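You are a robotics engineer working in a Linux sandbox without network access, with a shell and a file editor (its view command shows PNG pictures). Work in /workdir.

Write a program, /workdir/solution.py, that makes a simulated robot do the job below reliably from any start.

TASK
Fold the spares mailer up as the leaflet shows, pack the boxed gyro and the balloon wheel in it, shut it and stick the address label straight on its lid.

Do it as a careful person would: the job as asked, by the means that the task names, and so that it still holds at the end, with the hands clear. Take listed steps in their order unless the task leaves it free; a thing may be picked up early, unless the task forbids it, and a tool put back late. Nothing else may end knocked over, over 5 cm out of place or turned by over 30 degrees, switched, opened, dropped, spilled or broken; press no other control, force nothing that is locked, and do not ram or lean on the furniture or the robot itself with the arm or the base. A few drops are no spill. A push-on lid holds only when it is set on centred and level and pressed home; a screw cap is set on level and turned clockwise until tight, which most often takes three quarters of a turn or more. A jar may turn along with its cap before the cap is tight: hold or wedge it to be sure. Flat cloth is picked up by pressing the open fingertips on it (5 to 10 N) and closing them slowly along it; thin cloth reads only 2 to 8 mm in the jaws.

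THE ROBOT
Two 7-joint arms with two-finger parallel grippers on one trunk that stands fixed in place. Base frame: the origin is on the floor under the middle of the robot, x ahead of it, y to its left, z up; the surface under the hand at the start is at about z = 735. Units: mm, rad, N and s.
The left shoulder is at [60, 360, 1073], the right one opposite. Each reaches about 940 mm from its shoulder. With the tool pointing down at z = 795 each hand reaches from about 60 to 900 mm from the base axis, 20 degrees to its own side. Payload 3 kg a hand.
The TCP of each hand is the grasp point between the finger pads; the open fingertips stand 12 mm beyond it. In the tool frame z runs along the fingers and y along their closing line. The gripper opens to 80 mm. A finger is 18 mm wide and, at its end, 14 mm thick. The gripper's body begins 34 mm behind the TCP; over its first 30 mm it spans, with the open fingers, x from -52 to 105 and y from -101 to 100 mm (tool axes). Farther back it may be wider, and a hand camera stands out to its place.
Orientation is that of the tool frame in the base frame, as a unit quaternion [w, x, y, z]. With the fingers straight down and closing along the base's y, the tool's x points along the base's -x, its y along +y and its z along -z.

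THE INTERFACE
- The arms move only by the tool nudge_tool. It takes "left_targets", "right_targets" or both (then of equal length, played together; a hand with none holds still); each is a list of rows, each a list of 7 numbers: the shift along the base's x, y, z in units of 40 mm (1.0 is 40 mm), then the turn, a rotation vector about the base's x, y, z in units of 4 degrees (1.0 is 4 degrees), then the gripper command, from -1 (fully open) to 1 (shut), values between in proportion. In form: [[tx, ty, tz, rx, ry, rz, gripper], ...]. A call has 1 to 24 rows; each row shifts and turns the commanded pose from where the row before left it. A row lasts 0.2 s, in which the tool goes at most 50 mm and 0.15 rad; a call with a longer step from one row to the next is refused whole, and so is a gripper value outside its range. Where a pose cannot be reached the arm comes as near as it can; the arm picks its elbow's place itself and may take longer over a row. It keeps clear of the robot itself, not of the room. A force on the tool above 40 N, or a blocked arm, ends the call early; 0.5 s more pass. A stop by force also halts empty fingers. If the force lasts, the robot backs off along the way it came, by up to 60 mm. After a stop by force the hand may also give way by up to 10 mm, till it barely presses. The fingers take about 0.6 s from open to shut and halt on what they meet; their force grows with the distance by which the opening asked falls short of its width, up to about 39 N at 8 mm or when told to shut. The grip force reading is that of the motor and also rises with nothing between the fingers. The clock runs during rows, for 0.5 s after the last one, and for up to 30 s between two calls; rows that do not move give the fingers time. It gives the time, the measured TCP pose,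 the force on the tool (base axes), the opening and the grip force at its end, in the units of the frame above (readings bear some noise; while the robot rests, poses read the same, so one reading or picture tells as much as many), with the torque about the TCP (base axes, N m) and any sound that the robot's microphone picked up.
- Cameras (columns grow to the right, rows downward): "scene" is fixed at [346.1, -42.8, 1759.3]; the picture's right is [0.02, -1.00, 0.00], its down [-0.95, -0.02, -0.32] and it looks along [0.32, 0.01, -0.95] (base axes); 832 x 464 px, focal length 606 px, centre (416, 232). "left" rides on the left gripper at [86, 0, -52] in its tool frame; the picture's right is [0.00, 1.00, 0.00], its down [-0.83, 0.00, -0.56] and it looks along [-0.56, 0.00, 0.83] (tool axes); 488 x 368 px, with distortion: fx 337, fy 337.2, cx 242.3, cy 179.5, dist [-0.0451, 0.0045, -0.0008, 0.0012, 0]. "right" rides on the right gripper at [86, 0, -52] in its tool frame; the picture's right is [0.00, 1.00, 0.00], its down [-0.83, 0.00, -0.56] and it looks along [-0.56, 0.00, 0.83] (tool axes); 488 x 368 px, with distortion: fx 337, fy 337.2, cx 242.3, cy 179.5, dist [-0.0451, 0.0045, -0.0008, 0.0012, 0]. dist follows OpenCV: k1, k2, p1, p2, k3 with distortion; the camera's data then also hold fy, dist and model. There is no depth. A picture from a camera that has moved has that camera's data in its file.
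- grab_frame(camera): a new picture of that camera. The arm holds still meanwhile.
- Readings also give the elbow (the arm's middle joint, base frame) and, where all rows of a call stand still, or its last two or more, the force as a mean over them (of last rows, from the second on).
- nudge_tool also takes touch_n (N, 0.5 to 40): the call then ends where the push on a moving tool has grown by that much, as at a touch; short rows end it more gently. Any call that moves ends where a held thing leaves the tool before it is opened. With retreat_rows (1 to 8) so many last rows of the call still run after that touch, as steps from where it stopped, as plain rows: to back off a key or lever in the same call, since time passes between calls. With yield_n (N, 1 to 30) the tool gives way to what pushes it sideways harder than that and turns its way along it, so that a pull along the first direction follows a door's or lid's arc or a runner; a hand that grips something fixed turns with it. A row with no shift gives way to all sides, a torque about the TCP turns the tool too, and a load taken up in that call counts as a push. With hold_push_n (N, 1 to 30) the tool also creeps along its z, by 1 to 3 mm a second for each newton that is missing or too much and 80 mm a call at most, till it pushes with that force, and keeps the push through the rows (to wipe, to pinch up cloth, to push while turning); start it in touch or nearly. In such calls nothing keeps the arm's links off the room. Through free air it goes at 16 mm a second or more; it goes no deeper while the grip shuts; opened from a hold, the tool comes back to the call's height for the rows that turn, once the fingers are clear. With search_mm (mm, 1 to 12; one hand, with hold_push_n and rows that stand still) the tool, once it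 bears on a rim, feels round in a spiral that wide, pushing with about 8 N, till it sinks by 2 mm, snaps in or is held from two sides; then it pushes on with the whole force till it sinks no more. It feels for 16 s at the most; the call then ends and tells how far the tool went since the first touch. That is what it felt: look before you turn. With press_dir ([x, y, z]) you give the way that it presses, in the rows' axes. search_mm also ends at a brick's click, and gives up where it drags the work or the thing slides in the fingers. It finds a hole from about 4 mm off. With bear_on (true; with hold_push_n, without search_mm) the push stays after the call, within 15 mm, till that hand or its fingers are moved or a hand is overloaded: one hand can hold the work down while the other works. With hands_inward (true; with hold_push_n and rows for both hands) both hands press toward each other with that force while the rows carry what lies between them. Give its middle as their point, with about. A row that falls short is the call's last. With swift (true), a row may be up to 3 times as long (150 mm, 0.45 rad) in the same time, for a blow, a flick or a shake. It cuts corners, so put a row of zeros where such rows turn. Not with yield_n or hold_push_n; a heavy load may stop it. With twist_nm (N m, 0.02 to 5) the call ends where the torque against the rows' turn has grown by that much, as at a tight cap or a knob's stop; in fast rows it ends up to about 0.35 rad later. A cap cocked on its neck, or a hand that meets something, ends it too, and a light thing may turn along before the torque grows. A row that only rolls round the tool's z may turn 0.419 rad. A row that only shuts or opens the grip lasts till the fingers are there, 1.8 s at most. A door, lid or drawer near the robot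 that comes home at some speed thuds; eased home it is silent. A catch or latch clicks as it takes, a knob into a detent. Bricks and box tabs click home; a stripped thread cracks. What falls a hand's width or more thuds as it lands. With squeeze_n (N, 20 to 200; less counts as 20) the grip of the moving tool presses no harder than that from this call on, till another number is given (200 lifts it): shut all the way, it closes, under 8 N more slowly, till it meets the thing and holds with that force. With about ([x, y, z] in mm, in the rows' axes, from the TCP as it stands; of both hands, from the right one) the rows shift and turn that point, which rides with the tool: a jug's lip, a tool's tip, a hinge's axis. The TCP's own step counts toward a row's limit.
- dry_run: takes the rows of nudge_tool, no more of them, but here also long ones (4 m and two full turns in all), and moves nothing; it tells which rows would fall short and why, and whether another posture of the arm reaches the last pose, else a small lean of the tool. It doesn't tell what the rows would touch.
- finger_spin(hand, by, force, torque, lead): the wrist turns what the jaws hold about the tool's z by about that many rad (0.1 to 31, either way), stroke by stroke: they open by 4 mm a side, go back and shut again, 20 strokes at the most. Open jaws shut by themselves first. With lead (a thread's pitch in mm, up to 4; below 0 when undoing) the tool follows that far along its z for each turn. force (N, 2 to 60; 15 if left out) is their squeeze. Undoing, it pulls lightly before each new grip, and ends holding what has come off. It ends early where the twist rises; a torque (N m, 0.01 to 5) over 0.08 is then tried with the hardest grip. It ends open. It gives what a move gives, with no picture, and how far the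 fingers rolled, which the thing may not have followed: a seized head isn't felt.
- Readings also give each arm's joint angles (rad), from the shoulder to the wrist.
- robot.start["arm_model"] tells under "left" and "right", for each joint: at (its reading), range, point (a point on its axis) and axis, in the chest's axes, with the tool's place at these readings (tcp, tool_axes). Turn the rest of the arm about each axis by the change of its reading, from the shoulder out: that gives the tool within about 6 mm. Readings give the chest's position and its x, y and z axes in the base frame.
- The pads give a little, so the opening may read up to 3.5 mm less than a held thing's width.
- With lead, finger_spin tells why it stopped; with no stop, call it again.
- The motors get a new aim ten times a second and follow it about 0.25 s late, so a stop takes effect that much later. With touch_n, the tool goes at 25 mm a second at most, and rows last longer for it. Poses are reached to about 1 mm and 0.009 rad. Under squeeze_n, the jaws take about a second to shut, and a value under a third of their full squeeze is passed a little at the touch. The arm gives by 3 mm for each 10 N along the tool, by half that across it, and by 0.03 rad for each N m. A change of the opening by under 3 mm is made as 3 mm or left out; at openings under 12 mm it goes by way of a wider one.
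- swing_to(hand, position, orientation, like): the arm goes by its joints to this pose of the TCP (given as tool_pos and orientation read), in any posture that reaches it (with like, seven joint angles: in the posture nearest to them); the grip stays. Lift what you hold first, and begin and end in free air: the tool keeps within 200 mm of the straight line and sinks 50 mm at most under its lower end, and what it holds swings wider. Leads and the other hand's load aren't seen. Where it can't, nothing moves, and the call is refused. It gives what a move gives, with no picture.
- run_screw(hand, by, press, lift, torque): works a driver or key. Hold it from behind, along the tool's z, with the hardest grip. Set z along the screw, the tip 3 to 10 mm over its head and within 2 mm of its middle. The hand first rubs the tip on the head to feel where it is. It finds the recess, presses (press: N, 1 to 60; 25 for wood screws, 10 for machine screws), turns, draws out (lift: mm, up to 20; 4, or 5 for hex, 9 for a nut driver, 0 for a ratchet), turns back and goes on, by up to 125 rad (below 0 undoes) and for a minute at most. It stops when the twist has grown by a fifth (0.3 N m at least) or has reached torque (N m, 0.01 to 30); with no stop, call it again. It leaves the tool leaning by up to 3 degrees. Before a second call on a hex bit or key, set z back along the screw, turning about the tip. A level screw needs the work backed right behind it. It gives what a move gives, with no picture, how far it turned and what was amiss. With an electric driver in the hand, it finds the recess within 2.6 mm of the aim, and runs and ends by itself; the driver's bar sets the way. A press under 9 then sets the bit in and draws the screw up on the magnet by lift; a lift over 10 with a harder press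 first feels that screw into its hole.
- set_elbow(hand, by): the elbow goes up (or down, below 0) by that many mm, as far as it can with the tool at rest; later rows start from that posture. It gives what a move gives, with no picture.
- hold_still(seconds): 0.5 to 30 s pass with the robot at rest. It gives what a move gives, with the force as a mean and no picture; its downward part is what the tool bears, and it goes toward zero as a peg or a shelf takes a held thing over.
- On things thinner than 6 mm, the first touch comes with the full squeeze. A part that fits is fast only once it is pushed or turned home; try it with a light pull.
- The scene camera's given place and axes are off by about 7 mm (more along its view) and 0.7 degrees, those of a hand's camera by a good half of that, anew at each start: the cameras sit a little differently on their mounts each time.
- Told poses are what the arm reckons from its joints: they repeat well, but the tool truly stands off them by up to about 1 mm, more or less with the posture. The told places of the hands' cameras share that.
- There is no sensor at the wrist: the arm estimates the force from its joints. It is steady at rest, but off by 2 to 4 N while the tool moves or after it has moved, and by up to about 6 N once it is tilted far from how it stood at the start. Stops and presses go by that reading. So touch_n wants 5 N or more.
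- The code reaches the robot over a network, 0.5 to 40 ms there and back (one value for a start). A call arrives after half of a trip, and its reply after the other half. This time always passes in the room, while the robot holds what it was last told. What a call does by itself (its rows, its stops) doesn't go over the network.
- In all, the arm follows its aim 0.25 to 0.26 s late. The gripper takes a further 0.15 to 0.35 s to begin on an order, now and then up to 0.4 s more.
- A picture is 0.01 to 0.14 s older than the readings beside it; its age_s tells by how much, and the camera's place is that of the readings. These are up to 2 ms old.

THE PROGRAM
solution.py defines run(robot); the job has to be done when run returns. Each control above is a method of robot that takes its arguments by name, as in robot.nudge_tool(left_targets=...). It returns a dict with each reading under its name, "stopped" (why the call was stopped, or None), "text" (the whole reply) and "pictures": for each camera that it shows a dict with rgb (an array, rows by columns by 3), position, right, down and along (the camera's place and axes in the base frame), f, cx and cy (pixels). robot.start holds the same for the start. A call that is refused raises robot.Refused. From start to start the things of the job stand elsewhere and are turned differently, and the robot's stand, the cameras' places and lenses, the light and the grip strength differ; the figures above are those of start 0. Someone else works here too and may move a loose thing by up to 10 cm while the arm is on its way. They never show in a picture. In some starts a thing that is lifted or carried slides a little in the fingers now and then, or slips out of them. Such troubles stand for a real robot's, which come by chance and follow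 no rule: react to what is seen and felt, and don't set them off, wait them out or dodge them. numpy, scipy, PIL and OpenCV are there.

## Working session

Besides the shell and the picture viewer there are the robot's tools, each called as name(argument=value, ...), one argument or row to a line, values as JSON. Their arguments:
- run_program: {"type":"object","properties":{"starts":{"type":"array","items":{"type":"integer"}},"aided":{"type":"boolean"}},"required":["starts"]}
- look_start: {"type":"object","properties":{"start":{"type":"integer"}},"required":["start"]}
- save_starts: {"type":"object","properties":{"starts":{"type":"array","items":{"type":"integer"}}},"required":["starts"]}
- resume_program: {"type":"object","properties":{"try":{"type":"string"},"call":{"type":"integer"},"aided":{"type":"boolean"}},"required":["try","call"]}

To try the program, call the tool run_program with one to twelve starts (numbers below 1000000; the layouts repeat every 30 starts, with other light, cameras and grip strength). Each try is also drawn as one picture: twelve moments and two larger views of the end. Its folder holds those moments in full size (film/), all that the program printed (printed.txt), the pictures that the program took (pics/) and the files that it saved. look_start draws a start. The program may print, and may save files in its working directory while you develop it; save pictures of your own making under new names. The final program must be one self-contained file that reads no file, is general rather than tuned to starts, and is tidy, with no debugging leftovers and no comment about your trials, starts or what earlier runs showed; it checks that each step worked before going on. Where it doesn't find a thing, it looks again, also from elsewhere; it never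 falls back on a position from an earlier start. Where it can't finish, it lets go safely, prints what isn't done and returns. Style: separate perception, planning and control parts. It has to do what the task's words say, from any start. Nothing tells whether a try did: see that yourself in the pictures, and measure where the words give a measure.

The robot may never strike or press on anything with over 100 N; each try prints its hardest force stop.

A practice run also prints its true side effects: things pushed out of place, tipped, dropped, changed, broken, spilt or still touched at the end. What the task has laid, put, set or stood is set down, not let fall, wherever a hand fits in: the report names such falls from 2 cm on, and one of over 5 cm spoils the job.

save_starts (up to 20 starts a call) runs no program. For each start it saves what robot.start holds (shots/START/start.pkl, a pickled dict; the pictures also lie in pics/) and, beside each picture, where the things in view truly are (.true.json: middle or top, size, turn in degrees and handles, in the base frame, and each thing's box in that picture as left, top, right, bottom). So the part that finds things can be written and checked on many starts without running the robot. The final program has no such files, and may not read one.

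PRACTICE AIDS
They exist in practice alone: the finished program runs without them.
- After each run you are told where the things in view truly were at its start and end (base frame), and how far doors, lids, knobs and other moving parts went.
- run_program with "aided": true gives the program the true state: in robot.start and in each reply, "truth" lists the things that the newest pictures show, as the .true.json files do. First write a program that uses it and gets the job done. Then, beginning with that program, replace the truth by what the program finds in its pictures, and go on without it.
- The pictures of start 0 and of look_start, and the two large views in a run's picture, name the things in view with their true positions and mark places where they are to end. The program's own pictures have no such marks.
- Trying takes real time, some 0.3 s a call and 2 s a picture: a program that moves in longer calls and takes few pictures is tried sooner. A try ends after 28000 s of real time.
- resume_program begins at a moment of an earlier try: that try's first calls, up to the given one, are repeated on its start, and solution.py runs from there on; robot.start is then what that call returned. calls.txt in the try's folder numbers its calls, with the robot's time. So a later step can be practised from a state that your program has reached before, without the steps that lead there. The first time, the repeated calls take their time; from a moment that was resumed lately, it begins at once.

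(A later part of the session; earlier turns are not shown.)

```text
truly, at the start (base frame, mm): spares mailer middle [572.0, -71.0, 748.0], turned -77.0 degrees; boxed gyro middle [718.0, 227.0, 755.0], turned 85.0 degrees; spares mailer inside top [576.0, -71.0, 750.0], turned -77.0 degrees; balloon wheel middle [540.0, 221.0, 755.0], turned 95.0 degrees; address label middle [649.0, -402.0, 822.0], turned -91.0 degrees; label feeder middle [687.0, -403.0, 784.0], turned -91.0 degrees; spares mailer right inner wall middle [614.0, -258.0, 748.0], turned to -0.0 degrees (shut 90.0, open 0.0); spares mailer right wall top middle [607.0, -227.0, 748.0], turned to -0.0 degrees (shut 90.0, open 0.0); spares mailer right outer wall middle [600.0, -196.0, 748.0], turned to 0.0 degrees (shut 90.0, open 0.0); spares mailer right front ear middle [516.0, -207.0, 748.0], turned to -0.0 degrees (shut 90.0, open 0.0); spares mailer right back ear middle [680.0, -170.0, 748.0], turned to 0.0 degrees (shut 90.0, open 0.0); spares mailer left inner wall middle [530.0, 115.0, 748.0], turned to -0.0 degrees (shut 90.0, open 0.0); spares mailer right lid wing middle [762.0, -139.0, 748.0], turned to 0.0 degrees (shut 90.0, open 0.0); spares mailer front wall middle [489.0, -90.0, 748.0], turned to 0.0 degrees (shut 90.0, open 0.0); spares mailer left wall top middle [537.0, 84.0, 748.0], turned to -0.0 degrees (shut 90.0, open 0.0); spares mailer left back ear middle [627.0, 64.0, 748.0], turned to 0.0 degrees (shut 90.0, open 0.0)
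truly, at the end (base frame, mm): spares mailer middle [538.0, -49.0, 748.0], turned -88.0 degrees; address label middle [539.0, -68.0, 806.0], turned -89.0 degrees; spares mailer left wall top middle [535.0, 46.0, 806.0], turned to 90.4 degrees (shut 90.0, open 0.0); spares mailer right wall top middle [542.0, -144.0, 807.0], turned to 88.3 degrees (shut 90.0, open 0.0); spares mailer left lid wing middle [536.0, 33.0, 783.0], turned to 103.3 degrees (shut 90.0, open 0.0); spares mailer left outer wall middle [535.0, 50.0, 778.0], turned to 89.5 degrees (shut 90.0, open 0.0); spares mailer right lid wing middle [542.0, -132.0, 783.0], turned to 101.5 degrees (shut 90.0, open 0.0); spares mailer left inner wall middle [535.0, 43.0, 778.0], turned to 88.9 degrees (shut 90.0, open 0.0); spares mailer right outer wall middle [542.0, -147.0, 778.0], turned to 89.5 degrees (shut 90.0, open 0.0); spares mailer right inner wall middle [541.0, -140.0, 778.0], turned to 90.9 degrees (shut 90.0, open 0.0); spares mailer lid middle [539.0, -49.0, 804.0], turned to 91.5 degrees (shut 90.0, open 0.0); spares mailer back wall middle [594.0, -47.0, 778.0], turned to 90.9 degrees (shut 90.0, open 0.0); spares mailer tuck flap middle [485.0, -51.0, 776.0], turned to 88.0 degrees (shut 90.0, open 0.0); spares mailer front wall middle [482.0, -51.0, 777.0], turned to 89.3 degrees (shut 90.0, open 0.0); black project board middle [650.0, -58.0, 741.0], turned -91.0 degrees; label feeder middle [687.0, -403.0, 784.0], turned -91.0 degrees
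truly, parts that move: spares mailer right inner wall turns from 90 (shut) to 0 (open) degrees: -0 at the start, -0 to 107.9 on the way, 90.9 at the end; spares mailer right wall top turns from 90 (shut) to 0 (open) degrees: -0 at the start, -0 to 97.8 on the way, 88.3 at the end; spares mailer right outer wall turns from 90 (shut) to 0 (open) degrees: 0 at the start, -0.8 to 90.5 on the way, 89.5 at the end; spares mailer right front ear turns from 90 (shut) to 0 (open) degrees: -0 at the start, -0 to 167 on the way, 89.5 at the end; spares mailer right back ear turns from 90 (shut) to 0 (open) degrees: 0 at the start, -31.6 to 158.1 on the way, 89.5 at the end; spares mailer left inner wall turns from 90 (shut) to 0 (open) degrees: -0 at the start, -0 to 110.1 on the way, 88.9 at the end; spares mailer right lid wing turns from 90 (shut) to 0 (open) degrees: 0 at the start, 0 to 172 on the way, 101.5 at the end; spares mailer front wall turns from 90 (shut) to 0 (open) degrees: 0 at the start, 0 to 91.5 on the way, 89.3 at the end
The mailer is packed, shut and labelled.

start 153: the program ran to its end; ended at 668 s after 404 calls; force stops 0; side effects: none; picture: runs/098_start153/film.png
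truly, at the start (base frame, mm): spares mailer middle [567.0, -144.0, 748.0], turned -91.0 degrees; boxed gyro middle [694.0, 160.0, 755.0], turned -83.0 degrees; spares mailer inside top [571.0, -144.0, 750.0], turned -91.0 degrees; balloon wheel middle [554.0, 188.0, 755.0], turned -4.0 degrees; address label middle [648.0, -490.0, 822.0], turned -91.0 degrees; spares mailer right front ear middle [481.0, -263.0, 748.0], turned to -0.0 degrees (shut 90.0, open 0.0); spares mailer left inner wall middle [569.0, 48.0, 748.0], turned to -0.0 degrees (shut 90.0, open 0.0); spares mailer right wall top middle [565.0, -304.0, 748.0], turned to -0.0 degrees (shut 90.0, open 0.0); spares mailer right inner wall middle [564.0, -335.0, 748.0], turned to -0.0 degrees (shut 90.0, open 0.0); spares mailer right outer wall middle [565.0, -271.0, 748.0], turned to 0.0 degrees (shut 90.0, open 0.0); spares mailer left wall top middle [569.0, 16.0, 748.0], turned to -0.0 degrees (shut 90.0, open 0.0); spares mailer left front ear middle [484.0, -23.0, 748.0], turned to -0.0 degrees (shut 90.0, open 0.0); spares mailer left outer wall middle [568.0, -16.0, 748.0], turned to 0.0 degrees (shut 90.0, open 0.0); spares mailer front wall middle [481.0, -143.0, 748.0], turned to 0.0 degrees (shut 90.0, open 0.0); spares mailer left back ear middle [652.0, -25.0, 748.0], turned to 0.0 degrees (shut 90.0, open 0.0); spares mailer right back ear middle [649.0, -265.0, 748.0], turned to 0.0 degrees (shut 90.0, open 0.0)
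truly, at the end (base frame, mm): address label middle [536.0, -154.0, 806.0], turned -90.0 degrees; spares mailer left wall top middle [536.0, -37.0, 807.0], turned to 89.0 degrees (shut 90.0, open 0.0); spares mailer right wall top middle [535.0, -227.0, 807.0], turned to 89.3 degrees (shut 90.0, open 0.0); spares mailer left lid wing middle [536.0, -50.0, 783.0], turned to 103.3 degrees (shut 90.0, open 0.0); spares mailer left outer wall middle [536.0, -33.0, 778.0], turned to 89.5 degrees (shut 90.0, open 0.0); spares mailer right lid wing middle [536.0, -215.0, 783.0], turned to 101.6 degrees (shut 90.0, open 0.0); spares mailer left inner wall middle [536.0, -40.0, 778.0], turned to 90.3 degrees (shut 90.0, open 0.0); spares mailer right outer wall middle [535.0, -230.0, 778.0], turned to 89.5 degrees (shut 90.0, open 0.0); spares mailer right inner wall middle [535.0, -223.0, 778.0], turned to 90.0 degrees (shut 90.0, open 0.0); spares mailer lid middle [536.0, -132.0, 804.0], turned to 91.5 degrees (shut 90.0, open 0.0); spares mailer back wall middle [591.0, -132.0, 778.0], turned to 90.9 degrees (shut 90.0, open 0.0); spares mailer tuck flap middle [482.0, -132.0, 776.0], turned to 88.0 degrees (shut 90.0, open 0.0); spares mailer front wall middle [479.0, -132.0, 777.0], turned to 89.4 degrees (shut 90.0, open 0.0); black project board middle [650.0, -145.0, 741.0], turned -91.0 degrees; label feeder middle [689.0, -490.0, 784.0], turned -91.0 degrees
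truly, parts that move: spares mailer right front ear turns from 90 (shut) to 0 (open) degrees: -0 at the start, -0 to 166.6 on the way, 89.5 at the end; spares mailer left inner wall turns from 90 (shut) to 0 (open) degrees: -0 at the start, -0 to 136 on the way, 90.3 at the end; spares mailer right wall top turns from 90 (shut) to 0 (open) degrees: -0 at the start, -0.1 to 90.4 on the way, 89.3 at the end; spares mailer right inner wall turns from 90 (shut) to 0 (open) degrees: -0 at the start, -0 to 134.7 on the way, 90 at the end; spares mailer right outer wall turns from 90 (shut) to 0 (open) degrees: 0 at the start, 0 to 90.6 on the way, 89.5 at the end; spares mailer left wall top turns from 90 (shut) to 0 (open) degrees: -0 at the start, -0 to 90.7 on the way, 89 at the end; spares mailer left front ear turns from 90 (shut) to 0 (open) degrees: -0 at the start, -0 to 162.6 on the way, 89.7 at the end; spares mailer left outer wall turns from 90 (shut) to 0 (open) degrees: 0 at the start, 0 to 90.6 on the way, 89.5 at the end
The mailer is packed, shut and labelled.

start 157: the program ran to its end; ended at 655 s after 398 calls; force stops 0; side effects: none; picture: runs/098_start157/film.png
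truly, at the start (base frame, mm): spares mailer middle [561.0, -114.0, 748.0], turned -90.0 degrees; boxed gyro middle [707.0, 183.0, 755.0], turned -75.0 degrees; spares mailer inside top [565.0, -114.0, 750.0], turned -90.0 degrees; balloon wheel middle [552.0, 171.0, 755.0], turned -55.0 degrees; address label middle [649.0, -459.0, 822.0], turned -90.0 degrees; spares mailer left inner wall middle [559.0, 77.0, 748.0], turned to -0.0 degrees (shut 90.0, open 0.0); spares mailer left wall top middle [560.0, 45.0, 748.0], turned to -0.0 degrees (shut 90.0, open 0.0); spares mailer left outer wall middle [560.0, 13.0, 748.0], turned to 0.0 degrees (shut 90.0, open 0.0); spares mailer left back ear middle [644.0, 6.0, 748.0], turned to 0.0 degrees (shut 90.0, open 0.0); spares mailer left lid wing middle [730.0, -5.0, 748.0], turned to 0.0 degrees (shut 90.0, open 0.0); spares mailer left front ear middle [476.0, 5.0, 748.0], turned to -0.0 degrees (shut 90.0, open 0.0); spares mailer right inner wall middle [562.0, -306.0, 748.0], turned to -0.0 degrees (shut 90.0, open 0.0); spares mailer right wall top middle [562.0, -274.0, 748.0], turned to -0.0 degrees (shut 90.0, open 0.0); spares mailer right outer wall middle [562.0, -242.0, 748.0], turned to 0.0 degrees (shut 90.0, open 0.0); spares mailer right front ear middle [477.0, -235.0, 748.0], turned to -0.0 degrees (shut 90.0, open 0.0); spares mailer right back ear middle [646.0, -234.0, 748.0], turned to 0.0 degrees (shut 90.0, open 0.0)
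truly, at the end (base frame, mm): spares mailer middle [525.0, -109.0, 748.0], turned -87.0 degrees; address label middle [527.0, -132.0, 806.0], turned -87.0 degrees; spares mailer left wall top middle [520.0, -14.0, 807.0], turned to 89.8 degrees (shut 90.0, open 0.0); spares mailer right wall top middle [530.0, -205.0, 807.0], turned to 89.3 degrees (shut 90.0, open 0.0); spares mailer left lid wing middle [521.0, -27.0, 783.0], turned to 103.2 degrees (shut 90.0, open 0.0); spares mailer left outer wall middle [519.0, -11.0, 778.0], turned to 89.5 degrees (shut 90.0, open 0.0); spares mailer right lid wing middle [530.0, -192.0, 783.0], turned to 101.4 degrees (shut 90.0, open 0.0); spares mailer left inner wall middle [520.0, -18.0, 778.0], turned to 89.5 degrees (shut 90.0, open 0.0); spares mailer right outer wall middle [530.0, -208.0, 778.0], turned to 89.5 degrees (shut 90.0, open 0.0); spares mailer right inner wall middle [529.0, -201.0, 778.0], turned to 90.0 degrees (shut 90.0, open 0.0); spares mailer lid middle [525.0, -109.0, 804.0], turned to 91.5 degrees (shut 90.0, open 0.0); spares mailer back wall middle [581.0, -106.0, 778.0], turned to 90.9 degrees (shut 90.0, open 0.0); spares mailer tuck flap middle [471.0, -112.0, 776.0], turned to 88.0 degrees (shut 90.0, open 0.0); spares mailer front wall middle [468.0, -112.0, 777.0], turned to 89.4 degrees (shut 90.0, open 0.0); black project board middle [644.0, -114.0, 741.0], turned -90.0 degrees; label feeder middle [691.0, -459.0, 784.0], turned -89.0 degrees
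truly, parts that move: spares mailer left inner wall turns from 90 (shut) to 0 (open) degrees: -0 at the start, -0 to 111.9 on the way, 89.5 at the end; spares mailer left wall top turns from 90 (shut) to 0 (open) degrees: -0 at the start, -0.1 to 91.4 on the way, 89.8 at the end; spares mailer left outer wall turns from 90 (shut) to 0 (open) degrees: 0 at the start, 0 to 90.5 on the way, 89.5 at the end; spares mailer left back ear turns from 90 (shut) to 0 (open) degrees: 0 at the start, -58.6 to 160.3 on the way, 89.5 at the end; spares mailer left lid wing turns from 90 (shut) to 0 (open) degrees: 0 at the start, 0 to 172 on the way, 103.2 at the end; spares mailer left front ear turns from 90 (shut) to 0 (open) degrees: -0 at the start, -0 to 163.1 on the way, 89.6 at the end; spares mailer right inner wall turns from 90 (shut) to 0 (open) degrees: -0 at the start, -0 to 110.2 on the way, 90 at the end; spares mailer right wall top turns from 90 (shut) to 0 (open) degrees: -0 at the start, -0.1 to 99 on the way, 89.3 at the end
The mailer is packed, shut and labelled.

start 162: the program ran to its end; ended at 501 s after 296 calls; force stops 3, the hardest at 43 N; side effects: balloon wheel was let fall 5 cm into its place; picture: runs/098_start162/film.png
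truly, at the start (base frame, mm): spares mailer middle [561.0, -74.0, 748.0], turned -90.0 degrees; boxed gyro middle [698.0, 294.0, 755.0], turned -172.0 degrees; spares mailer inside top [565.0, -74.0, 750.0], turned -90.0 degrees; balloon wheel middle [502.0, 265.0, 755.0], turned 32.0 degrees; address label middle [649.0, -418.0, 822.0], turned -90.0 degrees; spares mailer left inner wall middle [559.0, 118.0, 748.0], turned to -0.0 degrees (shut 90.0, open 0.0); spares mailer left wall top middle [559.0, 86.0, 748.0], turned to -0.0 degrees (shut 90.0, open 0.0); label feeder middle [687.0, -418.0, 784.0], turned -90.0 degrees; spares mailer right inner wall middle [562.0, -266.0, 748.0], turned to -0.0 degrees (shut 90.0, open 0.0); spares mailer left outer wall middle [560.0, 54.0, 748.0], turned to 0.0 degrees (shut 90.0, open 0.0); spares mailer right wall top middle [562.0, -234.0, 748.0], turned to -0.0 degrees (shut 90.0, open 0.0); spares mailer left back ear middle [644.0, 46.0, 748.0], turned to 0.0 degrees (shut 90.0, open 0.0); spares mailer right outer wall middle [562.0, -201.0, 748.0], turned to 0.0 degrees (shut 90.0, open 0.0); spares mailer right back ear middle [646.0, -193.0, 748.0], turned to 0.0 degrees (shut 90.0, open 0.0); spares mailer left front ear middle [476.0, 45.0, 748.0], turned to -0.0 degrees (shut 90.0, open 0.0); spares mailer left lid wing middle [730.0, 36.0, 748.0], turned to 0.0 degrees (shut 90.0, open 0.0)
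truly, at the end (base frame, mm): spares mailer middle [513.0, -83.0, 748.0], turned -80.0 degrees; boxed gyro middle [520.0, -121.0, 758.0], turned -169.0 degrees; spares mailer inside top [516.0, -83.0, 750.0], turned -80.0 degrees; balloon wheel middle [532.0, -30.0, 758.0], turned 49.0 degrees; address label middle [650.0, -418.0, 822.0], turned -90.0 degrees; spares mailer tuck flap middle [626.0, -64.0, 929.0], turned to -1.0 degrees (shut 90.0, open 0.0); spares mailer lid middle [592.0, -70.0, 856.0], turned to -25.0 degrees (shut 90.0, open 0.0); spares mailer left lid wing middle [574.0, 37.0, 857.0], turned to -1.2 degrees (shut 90.0, open 0.0); spares mailer right lid wing middle [610.0, -177.0, 857.0], turned to 0.0 degrees (shut 90.0, open 0.0); spares mailer left wall top middle [497.0, 11.0, 806.0], turned to 93.8 degrees (shut 90.0, open 0.0); spares mailer right wall top middle [528.0, -177.0, 807.0], turned to 89.2 degrees (shut 90.0, open 0.0); spares mailer left inner wall middle [497.0, 7.0, 778.0], turned to 85.5 degrees (shut 90.0, open 0.0); spares mailer back wall middle [568.0, -74.0, 778.0], turned to 89.8 degrees (shut 90.0, open 0.0); spares mailer left back ear middle [528.0, 16.0, 776.0], turned to 89.5 degrees (shut 90.0, open 0.0); spares mailer left outer wall middle [496.0, 14.0, 778.0], turned to 89.5 degrees (shut 90.0, open 0.0); spares mailer left front ear middle [466.0, 5.0, 776.0], turned to 89.5 degrees (shut 90.0, open 0.0)
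truly, parts that move: spares mailer left inner wall turns from 90 (shut) to 0 (open) degrees: -0 at the start, -0 to 109.2 on the way, 85.5 at the end; spares mailer left wall top turns from 90 (shut) to 0 (open) degrees: -0 at the start, -0.1 to 98.4 on the way, 93.8 at the end; spares mailer right inner wall turns from 90 (shut) to 0 (open) degrees: -0 at the start, -0 to 133.1 on the way, 89.8 at the end; spares mailer left outer wall turns from 90 (shut) to 0 (open) degrees: 0 at the start, 0 to 90.5 on the way, 89.5 at the end; spares mailer right wall top turns from 90 (shut) to 0 (open) degrees: -0 at the start, -0.1 to 91.3 on the way, 89.2 at the end; spares mailer left back ear turns from 90 (shut) to 0 (open) degrees: 0 at the start, -58.7 to 159.3 on the way, 89.5 at the end; spares mailer right outer wall turns from 90 (shut) to 0 (open) degrees: 0 at the start, -0.1 to 90.6 on the way, 89.5 at the end; spares mailer right back ear turns from 90 (shut) to 0 (open) degrees: 0 at the start, -32.9 to 156.9 on the way, 89.5 at the end
Stopped while packing the wheel: stopped in row 13 (left hand): the force on the tool passed its limit at 42 N (the readings are from after the stop).
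Not done: packing the wheel, creasing the left wing, creasing the right wing, bending the tuck flap, shutting the lid, peeling the label, sticking the label on

start 169: the program ran to its end; ended at 690 s after 418 calls; force stops 0; side effects: none; picture: runs/098_start169/film.png
truly, at the start (base frame, mm): spares mailer middle [565.0, 96.0, 748.0], turned -90.0 degrees; boxed gyro middle [705.0, 483.0, 755.0], turned 29.0 degrees; spares mailer inside top [569.0, 96.0, 750.0], turned -90.0 degrees; balloon wheel middle [533.0, 445.0, 755.0], turned 42.0 degrees; address label middle [650.0, -250.0, 822.0], turned -90.0 degrees; spares mailer right front ear middle [480.0, -24.0, 748.0], turned to -0.0 degrees (shut 90.0, open 0.0); spares mailer right wall top middle [564.0, -64.0, 748.0], turned to -0.0 degrees (shut 90.0, open 0.0); spares mailer right outer wall middle [565.0, -32.0, 748.0], turned to 0.0 degrees (shut 90.0, open 0.0); spares mailer right inner wall middle [564.0, -96.0, 748.0], turned to -0.0 degrees (shut 90.0, open 0.0); spares mailer left inner wall middle [566.0, 287.0, 748.0], turned to -0.0 degrees (shut 90.0, open 0.0); spares mailer left wall top middle [566.0, 256.0, 748.0], turned to -0.0 degrees (shut 90.0, open 0.0); spares mailer front wall middle [480.0, 96.0, 748.0], turned to 0.0 degrees (shut 90.0, open 0.0); spares mailer left outer wall middle [566.0, 223.0, 748.0], turned to 0.0 degrees (shut 90.0, open 0.0); spares mailer right back ear middle [649.0, -24.0, 748.0], turned to 0.0 degrees (shut 90.0, open 0.0); spares mailer left front ear middle [482.0, 216.0, 748.0], turned to -0.0 degrees (shut 90.0, open 0.0); spares mailer left back ear middle [650.0, 215.0, 748.0], turned to 0.0 degrees (shut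 90.0, open 0.0)
truly, at the end (base frame, mm): spares mailer middle [515.0, 104.0, 748.0], turned -88.0 degrees; address label middle [517.0, 87.0, 806.0], turned -89.0 degrees; spares mailer left wall top middle [512.0, 199.0, 807.0], turned to 90.2 degrees (shut 90.0, open 0.0); spares mailer right wall top middle [518.0, 8.0, 807.0], turned to 88.4 degrees (shut 90.0, open 0.0); spares mailer left lid wing middle [513.0, 186.0, 783.0], turned to 103.3 degrees (shut 90.0, open 0.0); spares mailer right lid wing middle [518.0, 21.0, 783.0], turned to 101.6 degrees (shut 90.0, open 0.0); spares mailer left outer wall middle [512.0, 202.0, 778.0], turned to 89.5 degrees (shut 90.0, open 0.0); spares mailer left inner wall middle [512.0, 195.0, 778.0], turned to 89.1 degrees (shut 90.0, open 0.0); spares mailer right outer wall middle [518.0, 5.0, 778.0], turned to 89.5 degrees (shut 90.0, open 0.0); spares mailer right inner wall middle [518.0, 12.0, 778.0], turned to 90.9 degrees (shut 90.0, open 0.0); spares mailer lid middle [516.0, 104.0, 804.0], turned to 91.5 degrees (shut 90.0, open 0.0); spares mailer back wall middle [571.0, 105.0, 778.0], turned to 90.9 degrees (shut 90.0, open 0.0); spares mailer tuck flap middle [462.0, 102.0, 776.0], turned to 88.0 degrees (shut 90.0, open 0.0); spares mailer front wall middle [458.0, 102.0, 777.0], turned to 89.3 degrees (shut 90.0, open 0.0); black project board middle [649.0, 95.0, 741.0], turned -90.0 degrees; label feeder middle [689.0, -249.0, 784.0], turned -90.0 degrees
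truly, parts that move: spares mailer right front ear turns from 90 (shut) to 0 (open) degrees: -0 at the start, -0 to 163.7 on the way, 89.5 at the end; spares mailer right wall top turns from 90 (shut) to 0 (open) degrees: -0 at the start, -0.1 to 90.8 on the way, 88.4 at the end; spares mailer right outer wall turns from 90 (shut) to 0 (open) degrees: 0 at the start, 0 to 90.5 on the way, 89.5 at the end; spares mailer right inner wall turns from 90 (shut) to 0 (open) degrees: -0 at the start, -0 to 134.2 on the way, 90.9 at the end; spares mailer left inner wall turns from 90 (shut) to 0 (open) degrees: -0 at the start, -0 to 110.1 on the way, 89.1 at the end; spares mailer left wall top turns from 90 (shut) to 0 (open) degrees: -0 at the start, -0.1 to 98.5 on the way, 90.2 at the end; spares mailer front wall turns from 90 (shut) to 0 (open) degrees: 0 at the start, 0 to 91.9 on the way, 89.3 at the end; spares mailer left outer wall turns from 90 (shut) to 0 (open) degrees: 0 at the start, 0 to 90.6 on the way, 89.5 at the end
The mailer is packed, shut and labelled.

start 173: the program ran to its end; ended at 670 s after 411 calls; force stops 1, the hardest at 40 N; side effects: none; picture: runs/098_start173/film.png
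truly, at the start (base frame, mm): spares mailer middle [569.0, -39.0, 748.0], turned -90.0 degrees; boxed gyro middle [720.0, 360.0, 755.0], turned 149.0 degrees; spares mailer inside top [573.0, -39.0, 750.0], turned -90.0 degrees; balloon wheel middle [627.0, 290.0, 755.0], turned 31.0 degrees; address label middle [653.0, -385.0, 822.0], turned -90.0 degrees; spares mailer right wall top middle [568.0, -199.0, 748.0], turned to -0.0 degrees (shut 90.0, open 0.0); spares mailer right inner wall middle [568.0, -231.0, 748.0], turned to -0.0 degrees (shut 90.0, open 0.0); spares mailer right outer wall middle [568.0, -166.0, 748.0], turned to 0.0 degrees (shut 90.0, open 0.0); spares mailer right front ear middle [484.0, -158.0, 748.0], turned to -0.0 degrees (shut 90.0, open 0.0); spares mailer right back ear middle [653.0, -159.0, 748.0], turned to 0.0 degrees (shut 90.0, open 0.0); spares mailer front wall middle [484.0, -38.0, 748.0], turned to 0.0 degrees (shut 90.0, open 0.0); spares mailer back wall middle [655.0, -40.0, 748.0], turned to -0.0 degrees (shut 90.0, open 0.0); black project board middle [652.0, -40.0, 741.0], turned -90.0 degrees; label feeder middle [691.0, -385.0, 784.0], turned -90.0 degrees; spares mailer right lid wing middle [739.0, -148.0, 748.0], turned to 0.0 degrees (shut 90.0, open 0.0); spares mailer lid middle [739.0, -40.0, 748.0], turned to 0.0 degrees (shut 90.0, open 0.0)
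truly, at the end (base frame, mm): address label middle [537.0, -48.0, 806.0], turned -89.0 degrees; spares mailer left wall top middle [535.0, 66.0, 807.0], turned to 89.8 degrees (shut 90.0, open 0.0); spares mailer right wall top middle [537.0, -124.0, 807.0], turned to 88.9 degrees (shut 90.0, open 0.0); spares mailer left lid wing middle [536.0, 53.0, 783.0], turned to 103.3 degrees (shut 90.0, open 0.0); spares mailer right lid wing middle [538.0, -112.0, 783.0], turned to 101.6 degrees (shut 90.0, open 0.0); spares mailer left outer wall middle [535.0, 70.0, 778.0], turned to 89.5 degrees (shut 90.0, open 0.0); spares mailer right outer wall middle [537.0, -127.0, 778.0], turned to 89.5 degrees (shut 90.0, open 0.0); spares mailer left inner wall middle [535.0, 62.0, 778.0], turned to 89.4 degrees (shut 90.0, open 0.0); spares mailer right inner wall middle [537.0, -120.0, 778.0], turned to 90.3 degrees (shut 90.0, open 0.0); spares mailer lid middle [537.0, -29.0, 804.0], turned to 91.5 degrees (shut 90.0, open 0.0); spares mailer back wall middle [592.0, -28.0, 778.0], turned to 90.9 degrees (shut 90.0, open 0.0); spares mailer tuck flap middle [482.0, -30.0, 776.0], turned to 88.0 degrees (shut 90.0, open 0.0); spares mailer front wall middle [479.0, -30.0, 777.0], turned to 89.4 degrees (shut 90.0, open 0.0); black project board middle [653.0, -40.0, 741.0], turned -90.0 degrees; label feeder middle [692.0, -385.0, 784.0], turned -90.0 degrees
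truly, parts that move: spares mailer right wall top turns from 90 (shut) to 0 (open) degrees: -0 at the start, -0.1 to 91.2 on the way, 88.9 at the end; spares mailer right inner wall turns from 90 (shut) to 0 (open) degrees: -0 at the start, -0 to 136.7 on the way, 90.3 at the end; spares mailer right outer wall turns from 90 (shut) to 0 (open) degrees: 0 at the start, 0 to 90.6 on the way, 89.5 at the end; spares mailer right front ear turns from 90 (shut) to 0 (open) degrees: -0 at the start, -0 to 163.3 on the way, 89.5 at the end; spares mailer right back ear turns from 90 (shut) to 0 (open) degrees: 0 at the start, -32.4 to 160.2 on the way, 89.5 at the end; spares mailer front wall turns from 90 (shut) to 0 (open) degrees: 0 at the start, 0 to 91.6 on the way, 89.4 at the end; spares mailer back wall turns from 90 (shut) to 0 (open) degrees: -0 at the start, -0 to 155 on the way, 90.9 at the end; spares mailer right lid wing turns from 90 (shut) to 0 (open) degrees: 0 at the start, 0 to 172 on the way, 101.6 at the end
The mailer is packed, shut and labelled.

start 202: the program ran to its end; ended at 702 s after 422 calls; force stops 0; side effects: none; picture: runs/098_start202/film.png
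truly, at the start (base frame, mm): spares mailer middle [576.0, -51.0, 748.0], turned -94.0 degrees; boxed gyro middle [706.0, 244.0, 755.0], turned -164.0 degrees; spares mailer inside top [580.0, -51.0, 750.0], turned -94.0 degrees; balloon wheel middle [593.0, 257.0, 755.0], turned -117.0 degrees; address label middle [652.0, -355.0, 822.0], turned -89.0 degrees; spares mailer right inner wall middle [563.0, -242.0, 748.0], turned to -0.0 degrees (shut 90.0, open 0.0); spares mailer right front ear middle [484.0, -164.0, 748.0], turned to -0.0 degrees (shut 90.0, open 0.0); spares mailer right wall top middle [565.0, -210.0, 748.0], turned to -0.0 degrees (shut 90.0, open 0.0); spares mailer right outer wall middle [567.0, -178.0, 748.0], turned to 0.0 degrees (shut 90.0, open 0.0); spares mailer right back ear middle [652.0, -176.0, 748.0], turned to 0.0 degrees (shut 90.0, open 0.0); label feeder middle [690.0, -354.0, 784.0], turned -89.0 degrees; spares mailer front wall middle [491.0, -45.0, 748.0], turned to 0.0 degrees (shut 90.0, open 0.0); spares mailer left inner wall middle [589.0, 141.0, 748.0], turned to -0.0 degrees (shut 90.0, open 0.0); spares mailer back wall middle [661.0, -56.0, 748.0], turned to -0.0 degrees (shut 90.0, open 0.0); spares mailer right lid wing middle [738.0, -170.0, 748.0], turned to 0.0 degrees (shut 90.0, open 0.0); spares mailer left front ear middle [500.0, 75.0, 748.0], turned to -0.0 degrees (shut 90.0, open 0.0)
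truly, at the end (base frame, mm): address label middle [539.0, -30.0, 806.0], turned -87.0 degrees; spares mailer left wall top middle [530.0, 87.0, 807.0], turned to 87.7 degrees (shut 90.0, open 0.0); spares mailer right wall top middle [540.0, -103.0, 807.0], turned to 88.3 degrees (shut 90.0, open 0.0); spares mailer left lid wing middle [531.0, 74.0, 783.0], turned to 103.2 degrees (shut 90.0, open 0.0); spares mailer right lid wing middle [540.0, -90.0, 783.0], turned to 101.7 degrees (shut 90.0, open 0.0); spares mailer left outer wall middle [530.0, 91.0, 778.0], turned to 89.5 degrees (shut 90.0, open 0.0); spares mailer left inner wall middle [530.0, 83.0, 778.0], turned to 91.6 degrees (shut 90.0, open 0.0); spares mailer right outer wall middle [540.0, -106.0, 778.0], turned to 89.5 degrees (shut 90.0, open 0.0); spares mailer right inner wall middle [540.0, -99.0, 778.0], turned to 91.0 degrees (shut 90.0, open 0.0); spares mailer lid middle [536.0, -8.0, 804.0], turned to 91.5 degrees (shut 90.0, open 0.0); spares mailer back wall middle [591.0, -5.0, 778.0], turned to 90.9 degrees (shut 90.0, open 0.0); spares mailer tuck flap middle [481.0, -11.0, 776.0], turned to 88.0 degrees (shut 90.0, open 0.0); spares mailer front wall middle [478.0, -11.0, 777.0], turned to 89.4 degrees (shut 90.0, open 0.0); black project board middle [645.0, -10.0, 741.0], turned -89.0 degrees; label feeder middle [691.0, -354.0, 784.0], turned -89.0 degrees
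truly, parts that move: spares mailer right inner wall turns from 90 (shut) to 0 (open) degrees: -0 at the start, -0 to 133.9 on the way, 91 at the end; spares mailer right front ear turns from 90 (shut) to 0 (open) degrees: -0 at the start, -0 to 159.1 on the way, 89.5 at the end; spares mailer right wall top turns from 90 (shut) to 0 (open) degrees: -0 at the start, -0 to 90.9 on the way, 88.3 at the end; spares mailer right outer wall turns from 90 (shut) to 0 (open) degrees: 0 at the start, 0 to 90.6 on the way, 89.5 at the end; spares mailer right back ear turns from 90 (shut) to 0 (open) degrees: 0 at the start, -32.8 to 161.5 on the way, 89.5 at the end; spares mailer front wall turns from 90 (shut) to 0 (open) degrees: 0 at the start, 0 to 91.8 on the way, 89.4 at the end; spares mailer left inner wall turns from 90 (shut) to 0 (open) degrees: -0 at the start, -0 to 136.3 on the way, 91.6 at the end; spares mailer back wall turns from 90 (shut) to 0 (open) degrees: -0 at the start, -0 to 155.1 on the way, 90.9 at the end
The mailer is packed, shut and labelled.
```

```bash
cd /workdir; sed -n 260,385p src/f_job.py; grep -n "class PackPlan" -A48 src/e_plan.py; ls runs/098_start162/pics | grep png | tail -14 | tr '\n' ' '; echo; tail -42 runs/098_start162/calls.txt | awk '{printf "%s:%s:%s ", $1,$2,substr($4,1,4)}'; echo; tail -125 runs/098_start150/calls.txt | awk '{printf "%s:%s:%s ", $1,$2,substr($4,1,1)}'
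```

```text
            if not standing_out:
                return
        raise Trouble(f"the {standing_out[0]} does not stay folded in")

    def lock_side_wall(self, hand):
        arms = self.arms
        arms.turn_elbow(hand, {"left": ELBOW_UP, "right": ELBOW_OUT}[hand])
        arms.move(hand, *self.plan(SideWallPlan, hand).raise_wall())
        for _ in range(TRIES):
            plan = self.plan(SideWallPlan, hand)
            arms.clicks, sunk = 0, False
            with suppress(Blocked):
                arms.move(hand, *plan.pinch_wall())
                sunk = self.sink_tabs(hand, plan)
            arms.grip(hand, 36, squeeze_n=200)
            arms.move(hand, plan.leave_wall())
            self.box.update({f"{hand} {panel}": 90 for panel in SIDE_PANELS})
            views = self.look_around([hand], LookPlan.corner)
            if sunk and stands_upright(self.box, f"{hand} outer", views):
                self.track(views, reach=6)
                return
            arms.move(hand, *plan.gather_wall())
        raise Trouble(f"the {hand} wall does not lock")

    def sink_tabs(self, hand, plan):
        """Work the two tabs of a rolled wall into their slots until they click.

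        The wall has given way at one or the other of its two top creases. In the one case its tabs
        go in when it is pushed down between the jaws, in the other when they are swept over the slots.
        """
        arms = self.arms

        def press(legs, squeeze):
            with suppress(Blocked):
                arms.move(hand, *legs, squeeze_n=squeeze)
                arms.bear_down(hand, 31)
                arms.wait(3)

        for _ in range(TRIES):
            if not arms.pinch(hand, 3, slack=6):
                return False
            v = plan.wall_between(arms.reached(hand))
            arms.bear_down(OTHER[hand], HOLDING_FORCE)
            press(plan.push_pinched(v), 20)
            press(plan.sweep_tabs(v) if arms.clicks < TABS else plan.press_home(v), 200)
            if arms.clicks >= TABS:
                return True
            arms.move(hand, plan.ease_off(v))
        return False

    def leave_tray(self):
        self.swing_elbow("left", ELBOW_IN)
        self.slide_box("right", 0, 5)
        self.arms.move("right", *self.plan(FrontWallPlan, "right").let_go())
        self.track(self.look_around(HANDS, LookPlan.corner, LookPlan.beside), {"lid": 5}, 20)

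    # the contents

    def locate(self, shape, hand, z=0.0):
        """Look for a thing on the hand's side of the box, from one place after another."""
        views, beside = [], self.box["y"] + SIDE[hand] * np.array([110, 620])
        for pose in LookPlan(self.station, hand).side_views():
            views += self.look_from({hand: pose})
            state = find(shape, views, (WORK_AREA[0], sorted(beside)), z)
            if state is not None:
                return state
        raise Trouble(f"the {shape.name} was not found")

    def hover_over(self, shape, hand, plan_for, z=0.0):
        """Bring a hand over a thing, following it until it is seen to lie still there; returns its state."""
        state = self.locate(shape, hand, z)
        for _ in range(2 * TRIES):
            self.arms.move(hand, plan_for(state).hover())
            self.arms.wait(0.5)
            seen = find(shape, self.look(hand), around(state, 40), z)
            if seen is None:
                self.arms.lift(hand, CARD_Z + 160)
                state = self.locate(shape, hand, z)
            elif apart(seen, state) < 5:
                return seen
            else:
                state = seen
        raise Trouble(f"the {shape.name} does not stay in one place")

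    def pack(self, shape, width):
        arms, hand, box = self.arms, "left", Frame.of(self.box)
        taken = [box.local(Frame.of(state).origin)[1] for state in self.packed]
        v = 38 if taken and taken[0] < 0 else -36

        def plan_for(state):
            return self.plan(PackPlan, hand, shape, state)

        for _ in range(TRIES + 1):
            plan = plan_for(self.hover_over(shape, hand, plan_for))
            arms.move(hand, plan.descend(), touch_n=15)
            arms.grip(hand, SHUT, squeeze_n=40)
            arms.wait(0.5)
            if abs(arms.width(hand) - width) < 6:
                with suppress(Slipped):
                    arms.move(hand, plan.carry(v), carrying=True)
                    arms.move(hand, plan.set_down(v), carrying=True, touch_n=12)
            arms.grip(hand, max(arms.width(hand), width) + 11, squeeze_n=200)
            arms.lift(hand, CARD_Z + 120)
            for place in (LookPlan.above, LookPlan.above_aslant):
                seen = find(shape, self.look_around([hand], place), around(self.box, 75), CARD)
                if seen is not None and np.all(np.abs(box.local(Frame.of(seen).origin)[:2]) < (45, 80)):
                    self.packed.append(seen)
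                    return
        raise Trouble(f"the {shape.name} could not be put in")

    # the lid

    def fold_wing(self, plan):
        """Fold a wing onto the lid and pinch the two together; tells whether the jaws hold both."""
        with suppress(Blocked):
            self.arms.move(plan.hand, *plan.fold_wing(), Leg(plan.pinch_wing()))
            if self.arms.pinch(plan.hand, 2, slack=3):
                return True
        self.arms.move(plan.hand, *plan.leave_wing())
        return False

    def crease_left_wing(self):
        """The right hand steadies the lid by its flap and presses the box down through it."""
        arms = self.arms
        self.straighten_left_arm()
        for _ in range(TRIES):
358:class PackPlan(Plan):
359-    """Carrying a thing from the board into the box; the frame is the box's."""
360-
361-    def __init__(self, frame, hand, shape, state):
362-        super().__init__(frame, hand)
363-        self.thing = Plan(Frame.on_board(state["x"], state["y"]), hand)
364-        self.u, self.v, _ = self.frame.local(self.thing.frame.origin) * (1, self.side, 1)
365-        if shape is GYRO:
366-            self.spin = (110 - state["yaw"]) % 180 - 20
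367-        else:
368-            self.spin = 0 if self.v > 220 else 90
369-
370-    def over_thing(self, z, opening=OPEN):
371-        return self.thing.at(0, 0, z, opening, self.spin)
372-
373-    def hover(self):
374-        return Leg(self.over_thing(150), self.over_thing(60))
375-
376-    def descend(self):
377-        return Leg(self.over_thing(25), self.over_thing(4), step=12)
378-
379-    def carry(self, v):
380-        """Low over the board and wide of the lid's wing, then up and over the wall."""
381-        lifted = self.over_thing(30, SHUT)
382-        return Leg(lifted, self.shifted(lifted, 0, max(265 - self.v, 0), 0), self.at(-5, 265, 30, SHUT),
383-                   self.at(-5, 215, 78, SHUT), self.at(2, v, 78, SHUT), self.at(2, v, 35, SHUT), step=30)
384-
385-    def set_down(self, v):
386-        return Leg(self.at(2, v, 15.5, SHUT), step=4)
387-
388-
389-class LidPlan(Plan):
390-    """Creasing the wings and the tuck flap, and shutting the lid.
391-
392-    rise is the lid's angle above its shut place.
393-    """
394-
395-    UPRIGHT = 95
396-    AJAR = 40
397-    TUCKED = 112
398-
399-    def __init__(self, frame, hand):
400-        super().__init__(frame, hand)
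401-        self.lid = Plan(frame.moved((HALF_BASE, 0, WALL), rot_y(self.UPRIGHT - 90)), hand)
402-
403-    def _flap(self, rise, opening, above=0):
404-        return self.at(HALF_BASE - LID * cos(rise), 40, WALL + LID * sin(rise) + 22 + above, opening, 90)
405-
406-    def over_flap(self, rise):
260_left.png 274_left.png 275_right.png 278_left.png 279_right.png 282_left.png 286_left.png 297_left.png 300_left.png 304_left.png 315_left.png 318_left.png 321_left.png 325_left.png 
255:441.3:nudg 256:442.7:nudg 257:443.7:hold 258:443.7:grab 259:446.6:nudg 260:447.6:hold 261:447.6:grab 262:450.1:nudg 263:451.1:hold 264:452.1:hold 265:452.1:grab 266:454.9:nudg 267:456.5:nudg 268:457.5:hold 269:460.9:nudg 270:461.8:nudg 271:463.1:nudg 272:464.0:nudg 273:465.4:nudg 274:466.4:hold 275:466.4:grab 276:467.9:nudg 277:468.9:hold 278:468.9:grab 279:470.9:nudg 280:471.9:hold 281:471.9:grab 282:475.2:nudg 283:476.2:hold 284:477.2:hold 285:477.2:grab 286:480.0:nudg 287:481.6:nudg 288:482.6:hold 289:487.9:nudg 290:489.4:nudg 291:492.6:nudg 292:495.6:nudg 293:497.3:nudg 294:499.6:nudg 295:500.3:nudg 296:501.4:nudg 
138:250.5:n 139:252.8:n 140:253.7:n 141:254.4:n 142:257.9:h 143:258.6:n 144:259.8:n 145:261.4:n 146:262.5:h 147:262.5:g 148:265.1:n 149:268.6:n 150:269.9:n 151:271.6:n 152:273.3:n 153:274.2:n 154:275.0:n 155:276.7:n 156:277.6:n 157:278.3:n 158:279.1:n 159:279.8:n 160:283.3:h 161:284.7:n 162:287.7:n 163:291.4:n 164:294.9:n 165:297.1:n 166:298.2:n 167:298.9:n 168:302.4:h 169:305.3:n 170:306.9:n 171:308.8:n 172:309.7:n 173:310.4:n 174:314.0:h 175:315.4:n 176:318.3:n 177:322.1:n 178:325.6:n 179:327.7:n 180:328.8:n 181:332.4:h 182:335.1:n 183:336.2:n 184:337.9:n 185:338.9:n 186:342.4:h 187:343.8:n 188:346.8:n 189:350.5:n 190:354.1:n 191:356.2:n 192:357.4:n 193:358.1:n 194:361.6:h 195:364.5:n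 196:365.7:n 197:366.8:n 198:368.3:n 199:369.3:h 200:369.4:g 201:372.2:n 202:375.7:n 203:377.0:n 204:378.7:n 205:380.4:n 206:381.9:n 207:382.6:n 208:384.3:n 209:385.2:n 210:386.0:n 211:389.5:h 212:390.9:n 213:393.9:n 214:397.7:n 215:401.2:n 216:403.3:n 217:404.4:n 218:405.4:n 219:408.9:h 220:411.8:n 221:412.9:n 222:414.9:n 223:415.8:n 224:416.5:n 225:420.0:h 226:421.1:n 227:424.0:n 228:427.8:n 229:431.3:n 230:433.4:n 231:434.5:n 232:435.5:n 233:439.0:h 234:441.9:n 235:443.1:n 236:444.8:n 237:445.7:n 238:446.4:n 239:447.1:n 240:447.9:n 241:448.6:n 242:452.1:h 243:453.2:n 244:456.1:n 245:459.9:n 246:463.4:n 247:465.5:n 248:466.6:n 249:467.6:n 250:471.1:h 251:474.0:n 252:475.1:n 253:476.8:n 254:478.4:n 255:479.5:h 256:479.5:g 257:482.3:n 258:485.9:n 259:487.9:n 260:490.6:n 261:491.7:n 262:494.3:n 
```

View /workdir/runs/098_start162/film.png

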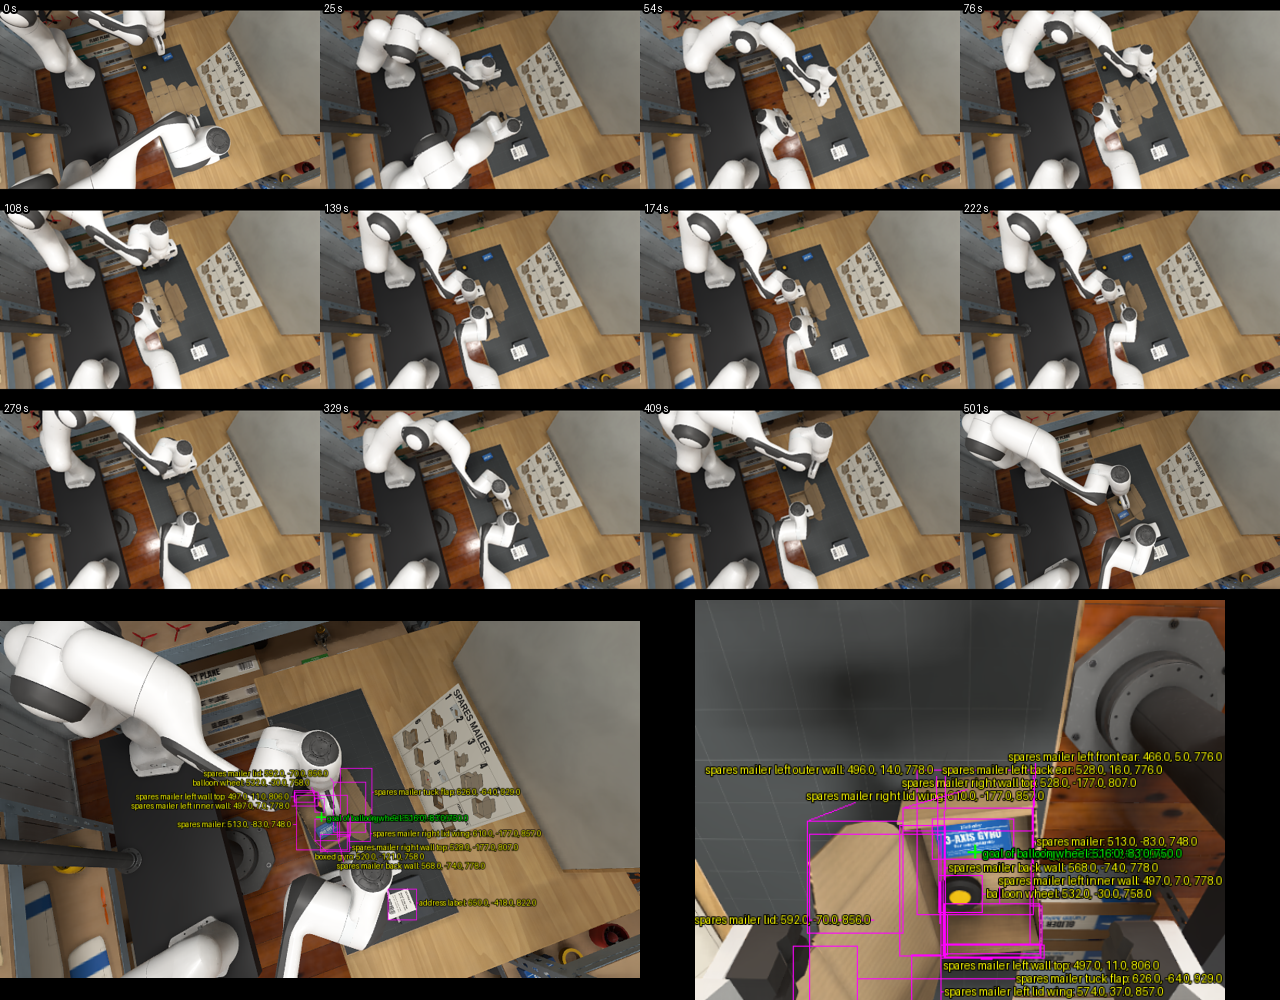

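```bash
cd /workdir; p=runs/098_start162/pics; python3 dev/mont.py tmp/m.png 3 0.9 $p/260_left.png $p/278_left.png $p/279_right.png $p/297_left.png $p/300_left.png $p/304_left.png $p/318_left.png $p/325_left.png runs/098_start150/pics/$(ls runs/098_start150/pics | grep right.png | tail -1); sed -n 285,345p src/e_plan.py; grep -n "def give_up" -A18 src/f_job.py; grep -n "def stands_upright" -A14 src/b_percep.py; sed -n 120,137p runs/098_start150/calls.txt | awk '{printf "%s:%s:%s ", $1,$2,substr($4,1,1)}'
```

```text
    def away_from(self, pose):
        return Leg(self.shifted(pose, -10, 5, 60), self.shifted(pose, -20, 70, 90), step=15)

    def right_back_wall(self):
        """Dragging the top of the back ear forward stands the back wall fully upright."""
        def tip(u, z):
            return self.at(u, 93, z, SHUT, back=-15, point=(9, 0, 12))
        return [Leg(tip(34, 80), tip(39, 64)), Leg(tip(38, 56.5), tip(26, 51.5), tip(22, 51.5), step=2),
                Leg(tip(21, 62), step=4), Leg(tip(0, 85))]

    def _finger(self, v, z, out, opening=SHUT, face=13):
        """The inner finger's tip at v, z: its outer face, or with face=0 its pad."""
        return self.at(0, v, z, opening, out=out, point=(0, -opening / 2 - face, 12))

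    def raise_wall(self):
        """Lift the wall by its end, stand it up and turn its inner half in over the ears."""
        curl = [(216.5, 3, 0), (215, 10, 8), (212.5, 19, 16), (207, 29, 22), (200, 36, 25), (178, 38, 25),
                (170, 52, 25)]
        arc = [self._finger(95 + 46 * cos(a), 61 + 46 * sin(a), 25, np.interp(a, (130, 165), (OPEN, 60)))
               for a in (105, 120, 135, 150, 165)]
        return [Leg(self._finger(227, 60, 0), self._finger(227, 4, 0)),
                Leg(self._finger(227, -2, 0), self._finger(217, -2, 0), step=GENTLE),
                Leg(*(self._finger(*place) for place in curl), step=5),
                Leg(self._finger(158, 70, 25), self._finger(140, 86, 25), self._finger(120, 97, 25), step=10),
                Leg(self._finger(120, 97, 25, OPEN), self._finger(97, 103, 25, OPEN), step=8),
                Leg(*arc, step=10)]

    def gather_wall(self):
        """The outer finger stands a wall up again that has sprung open; the inner one passes over it."""
        def outer_finger(v, z, out):
            return self.at(0, v, z, 30 + out, out=out, point=(0, 15 + out / 2, 12))
        return [Leg(outer_finger(185, 100, 40), outer_finger(185, 38, 50)),
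                Leg(*(outer_finger(101, 37, out) for out in (50, 45, 40, 35, 30)), step=8)]

    def _astride(self, z, opening, v=94.5):
        return self.at(0, v, z, opening)

    def pinch_wall(self):
        """The inner finger rolls the inner half down against the ears."""
        return [Leg(self._finger(50, 59, 25, 55, 0), step=10),
                Leg(self._finger(53, 38, 20, 49.5, 0), self._finger(68, 24, 8, 32, 0), step=5),
                Leg(self._astride(24, 22, 90), self._astride(18, 22, 90), step=2),
                Leg(self._astride(18, SHUT, 93), self._astride(18, SHUT))]

    def wall_between(self, pose):
        """The v of a wall that the jaws hold in this pose."""
        return self.side * self.frame.local(pose.position + pose.axes @ (0, 0, -PALM))[1]

    def _palm(self, v, z, opening, out=0, inward=0):
        """A point of the palm, so far toward the inner finger, at v, z."""
        return self.at(0, v, z, opening, out=out, point=(0, -inward, -PALM))

    def push_pinched(self, v):
        return [Leg(self._palm(v, 54, SHUT), step=GENTLE)]

    def press_home(self, v):
        return [Leg(self._palm(v, 62, 30), step=3), Leg(self._palm(v, 54, 30), step=1)]

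    def sweep_tabs(self, v):
        """With the palm on the wall's top, one finger sweeps the tabs over their slots."""
        def palm(z, out):
530:    def give_up(self):
531-        """Let go where the hands are and lift them clear."""
532-        for hand in HANDS:
533-            try:
534-                self.arms.grip(hand, min(self.arms.width(hand) + 40, OPEN), squeeze_n=200)
535-                self.arms.lift(hand, CARD_Z + 250)
536-            except Trouble as trouble:
537-                print(f"The {hand} hand could not be lifted clear: {trouble}.")
538-
539-
540-def run(robot):
541-    job = Job(robot)
542-    steps = job.steps()
543-    for index, (name, step) in enumerate(steps):
544-        try:
545-            step()
546-        except Trouble as trouble:
547-            print(f"Stopped while {name}: {trouble}.")
548-            print("Not done:", ", ".join(name for name, _ in steps[index:]))
223:def stands_upright(state, wall, views):
224-    fit = Fit(MAILER, state, {"x": 2, "y": 2, "yaw": 1, wall: 20}, views, 20)
225-    return fit.state[wall] > 80 and fit.support(wall) > 0.3
226-
227-
228-def lid_gap(state, views):
229-    """The largest share of the shut lid's place in which a view shows the dark inside of the box."""
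230-    grid = np.stack(np.broadcast_arrays(np.arange(-48, 49, 4)[:, None], np.arange(-80, 81, 4), WALL), -1)
231-    shares = []
232-    for view in views:
233-        pixels = view.project(Frame.of(state).point(grid))
234-        grey = view.sample(cv2.GaussianBlur(view.grey, (0, 0), 2), pixels)[view.shows(pixels)]
235-        if len(grey) > 100:
236-            shares.append(np.mean(grey < 0.35 * np.percentile(grey, 80)))
237-    return max(shares, default=1.0)
120:216.6:n 121:218.9:n 122:221.4:n 123:222.8:n 124:225.1:n 125:226.4:n 126:227.1:n 127:228.8:n 128:230.4:n 129:231.1:n 130:232.0:n 131:233.7:n 132:234.7:n 133:235.4:n 134:238.9:h 135:240.3:n 136:243.3:n 137:247.0:n 
```

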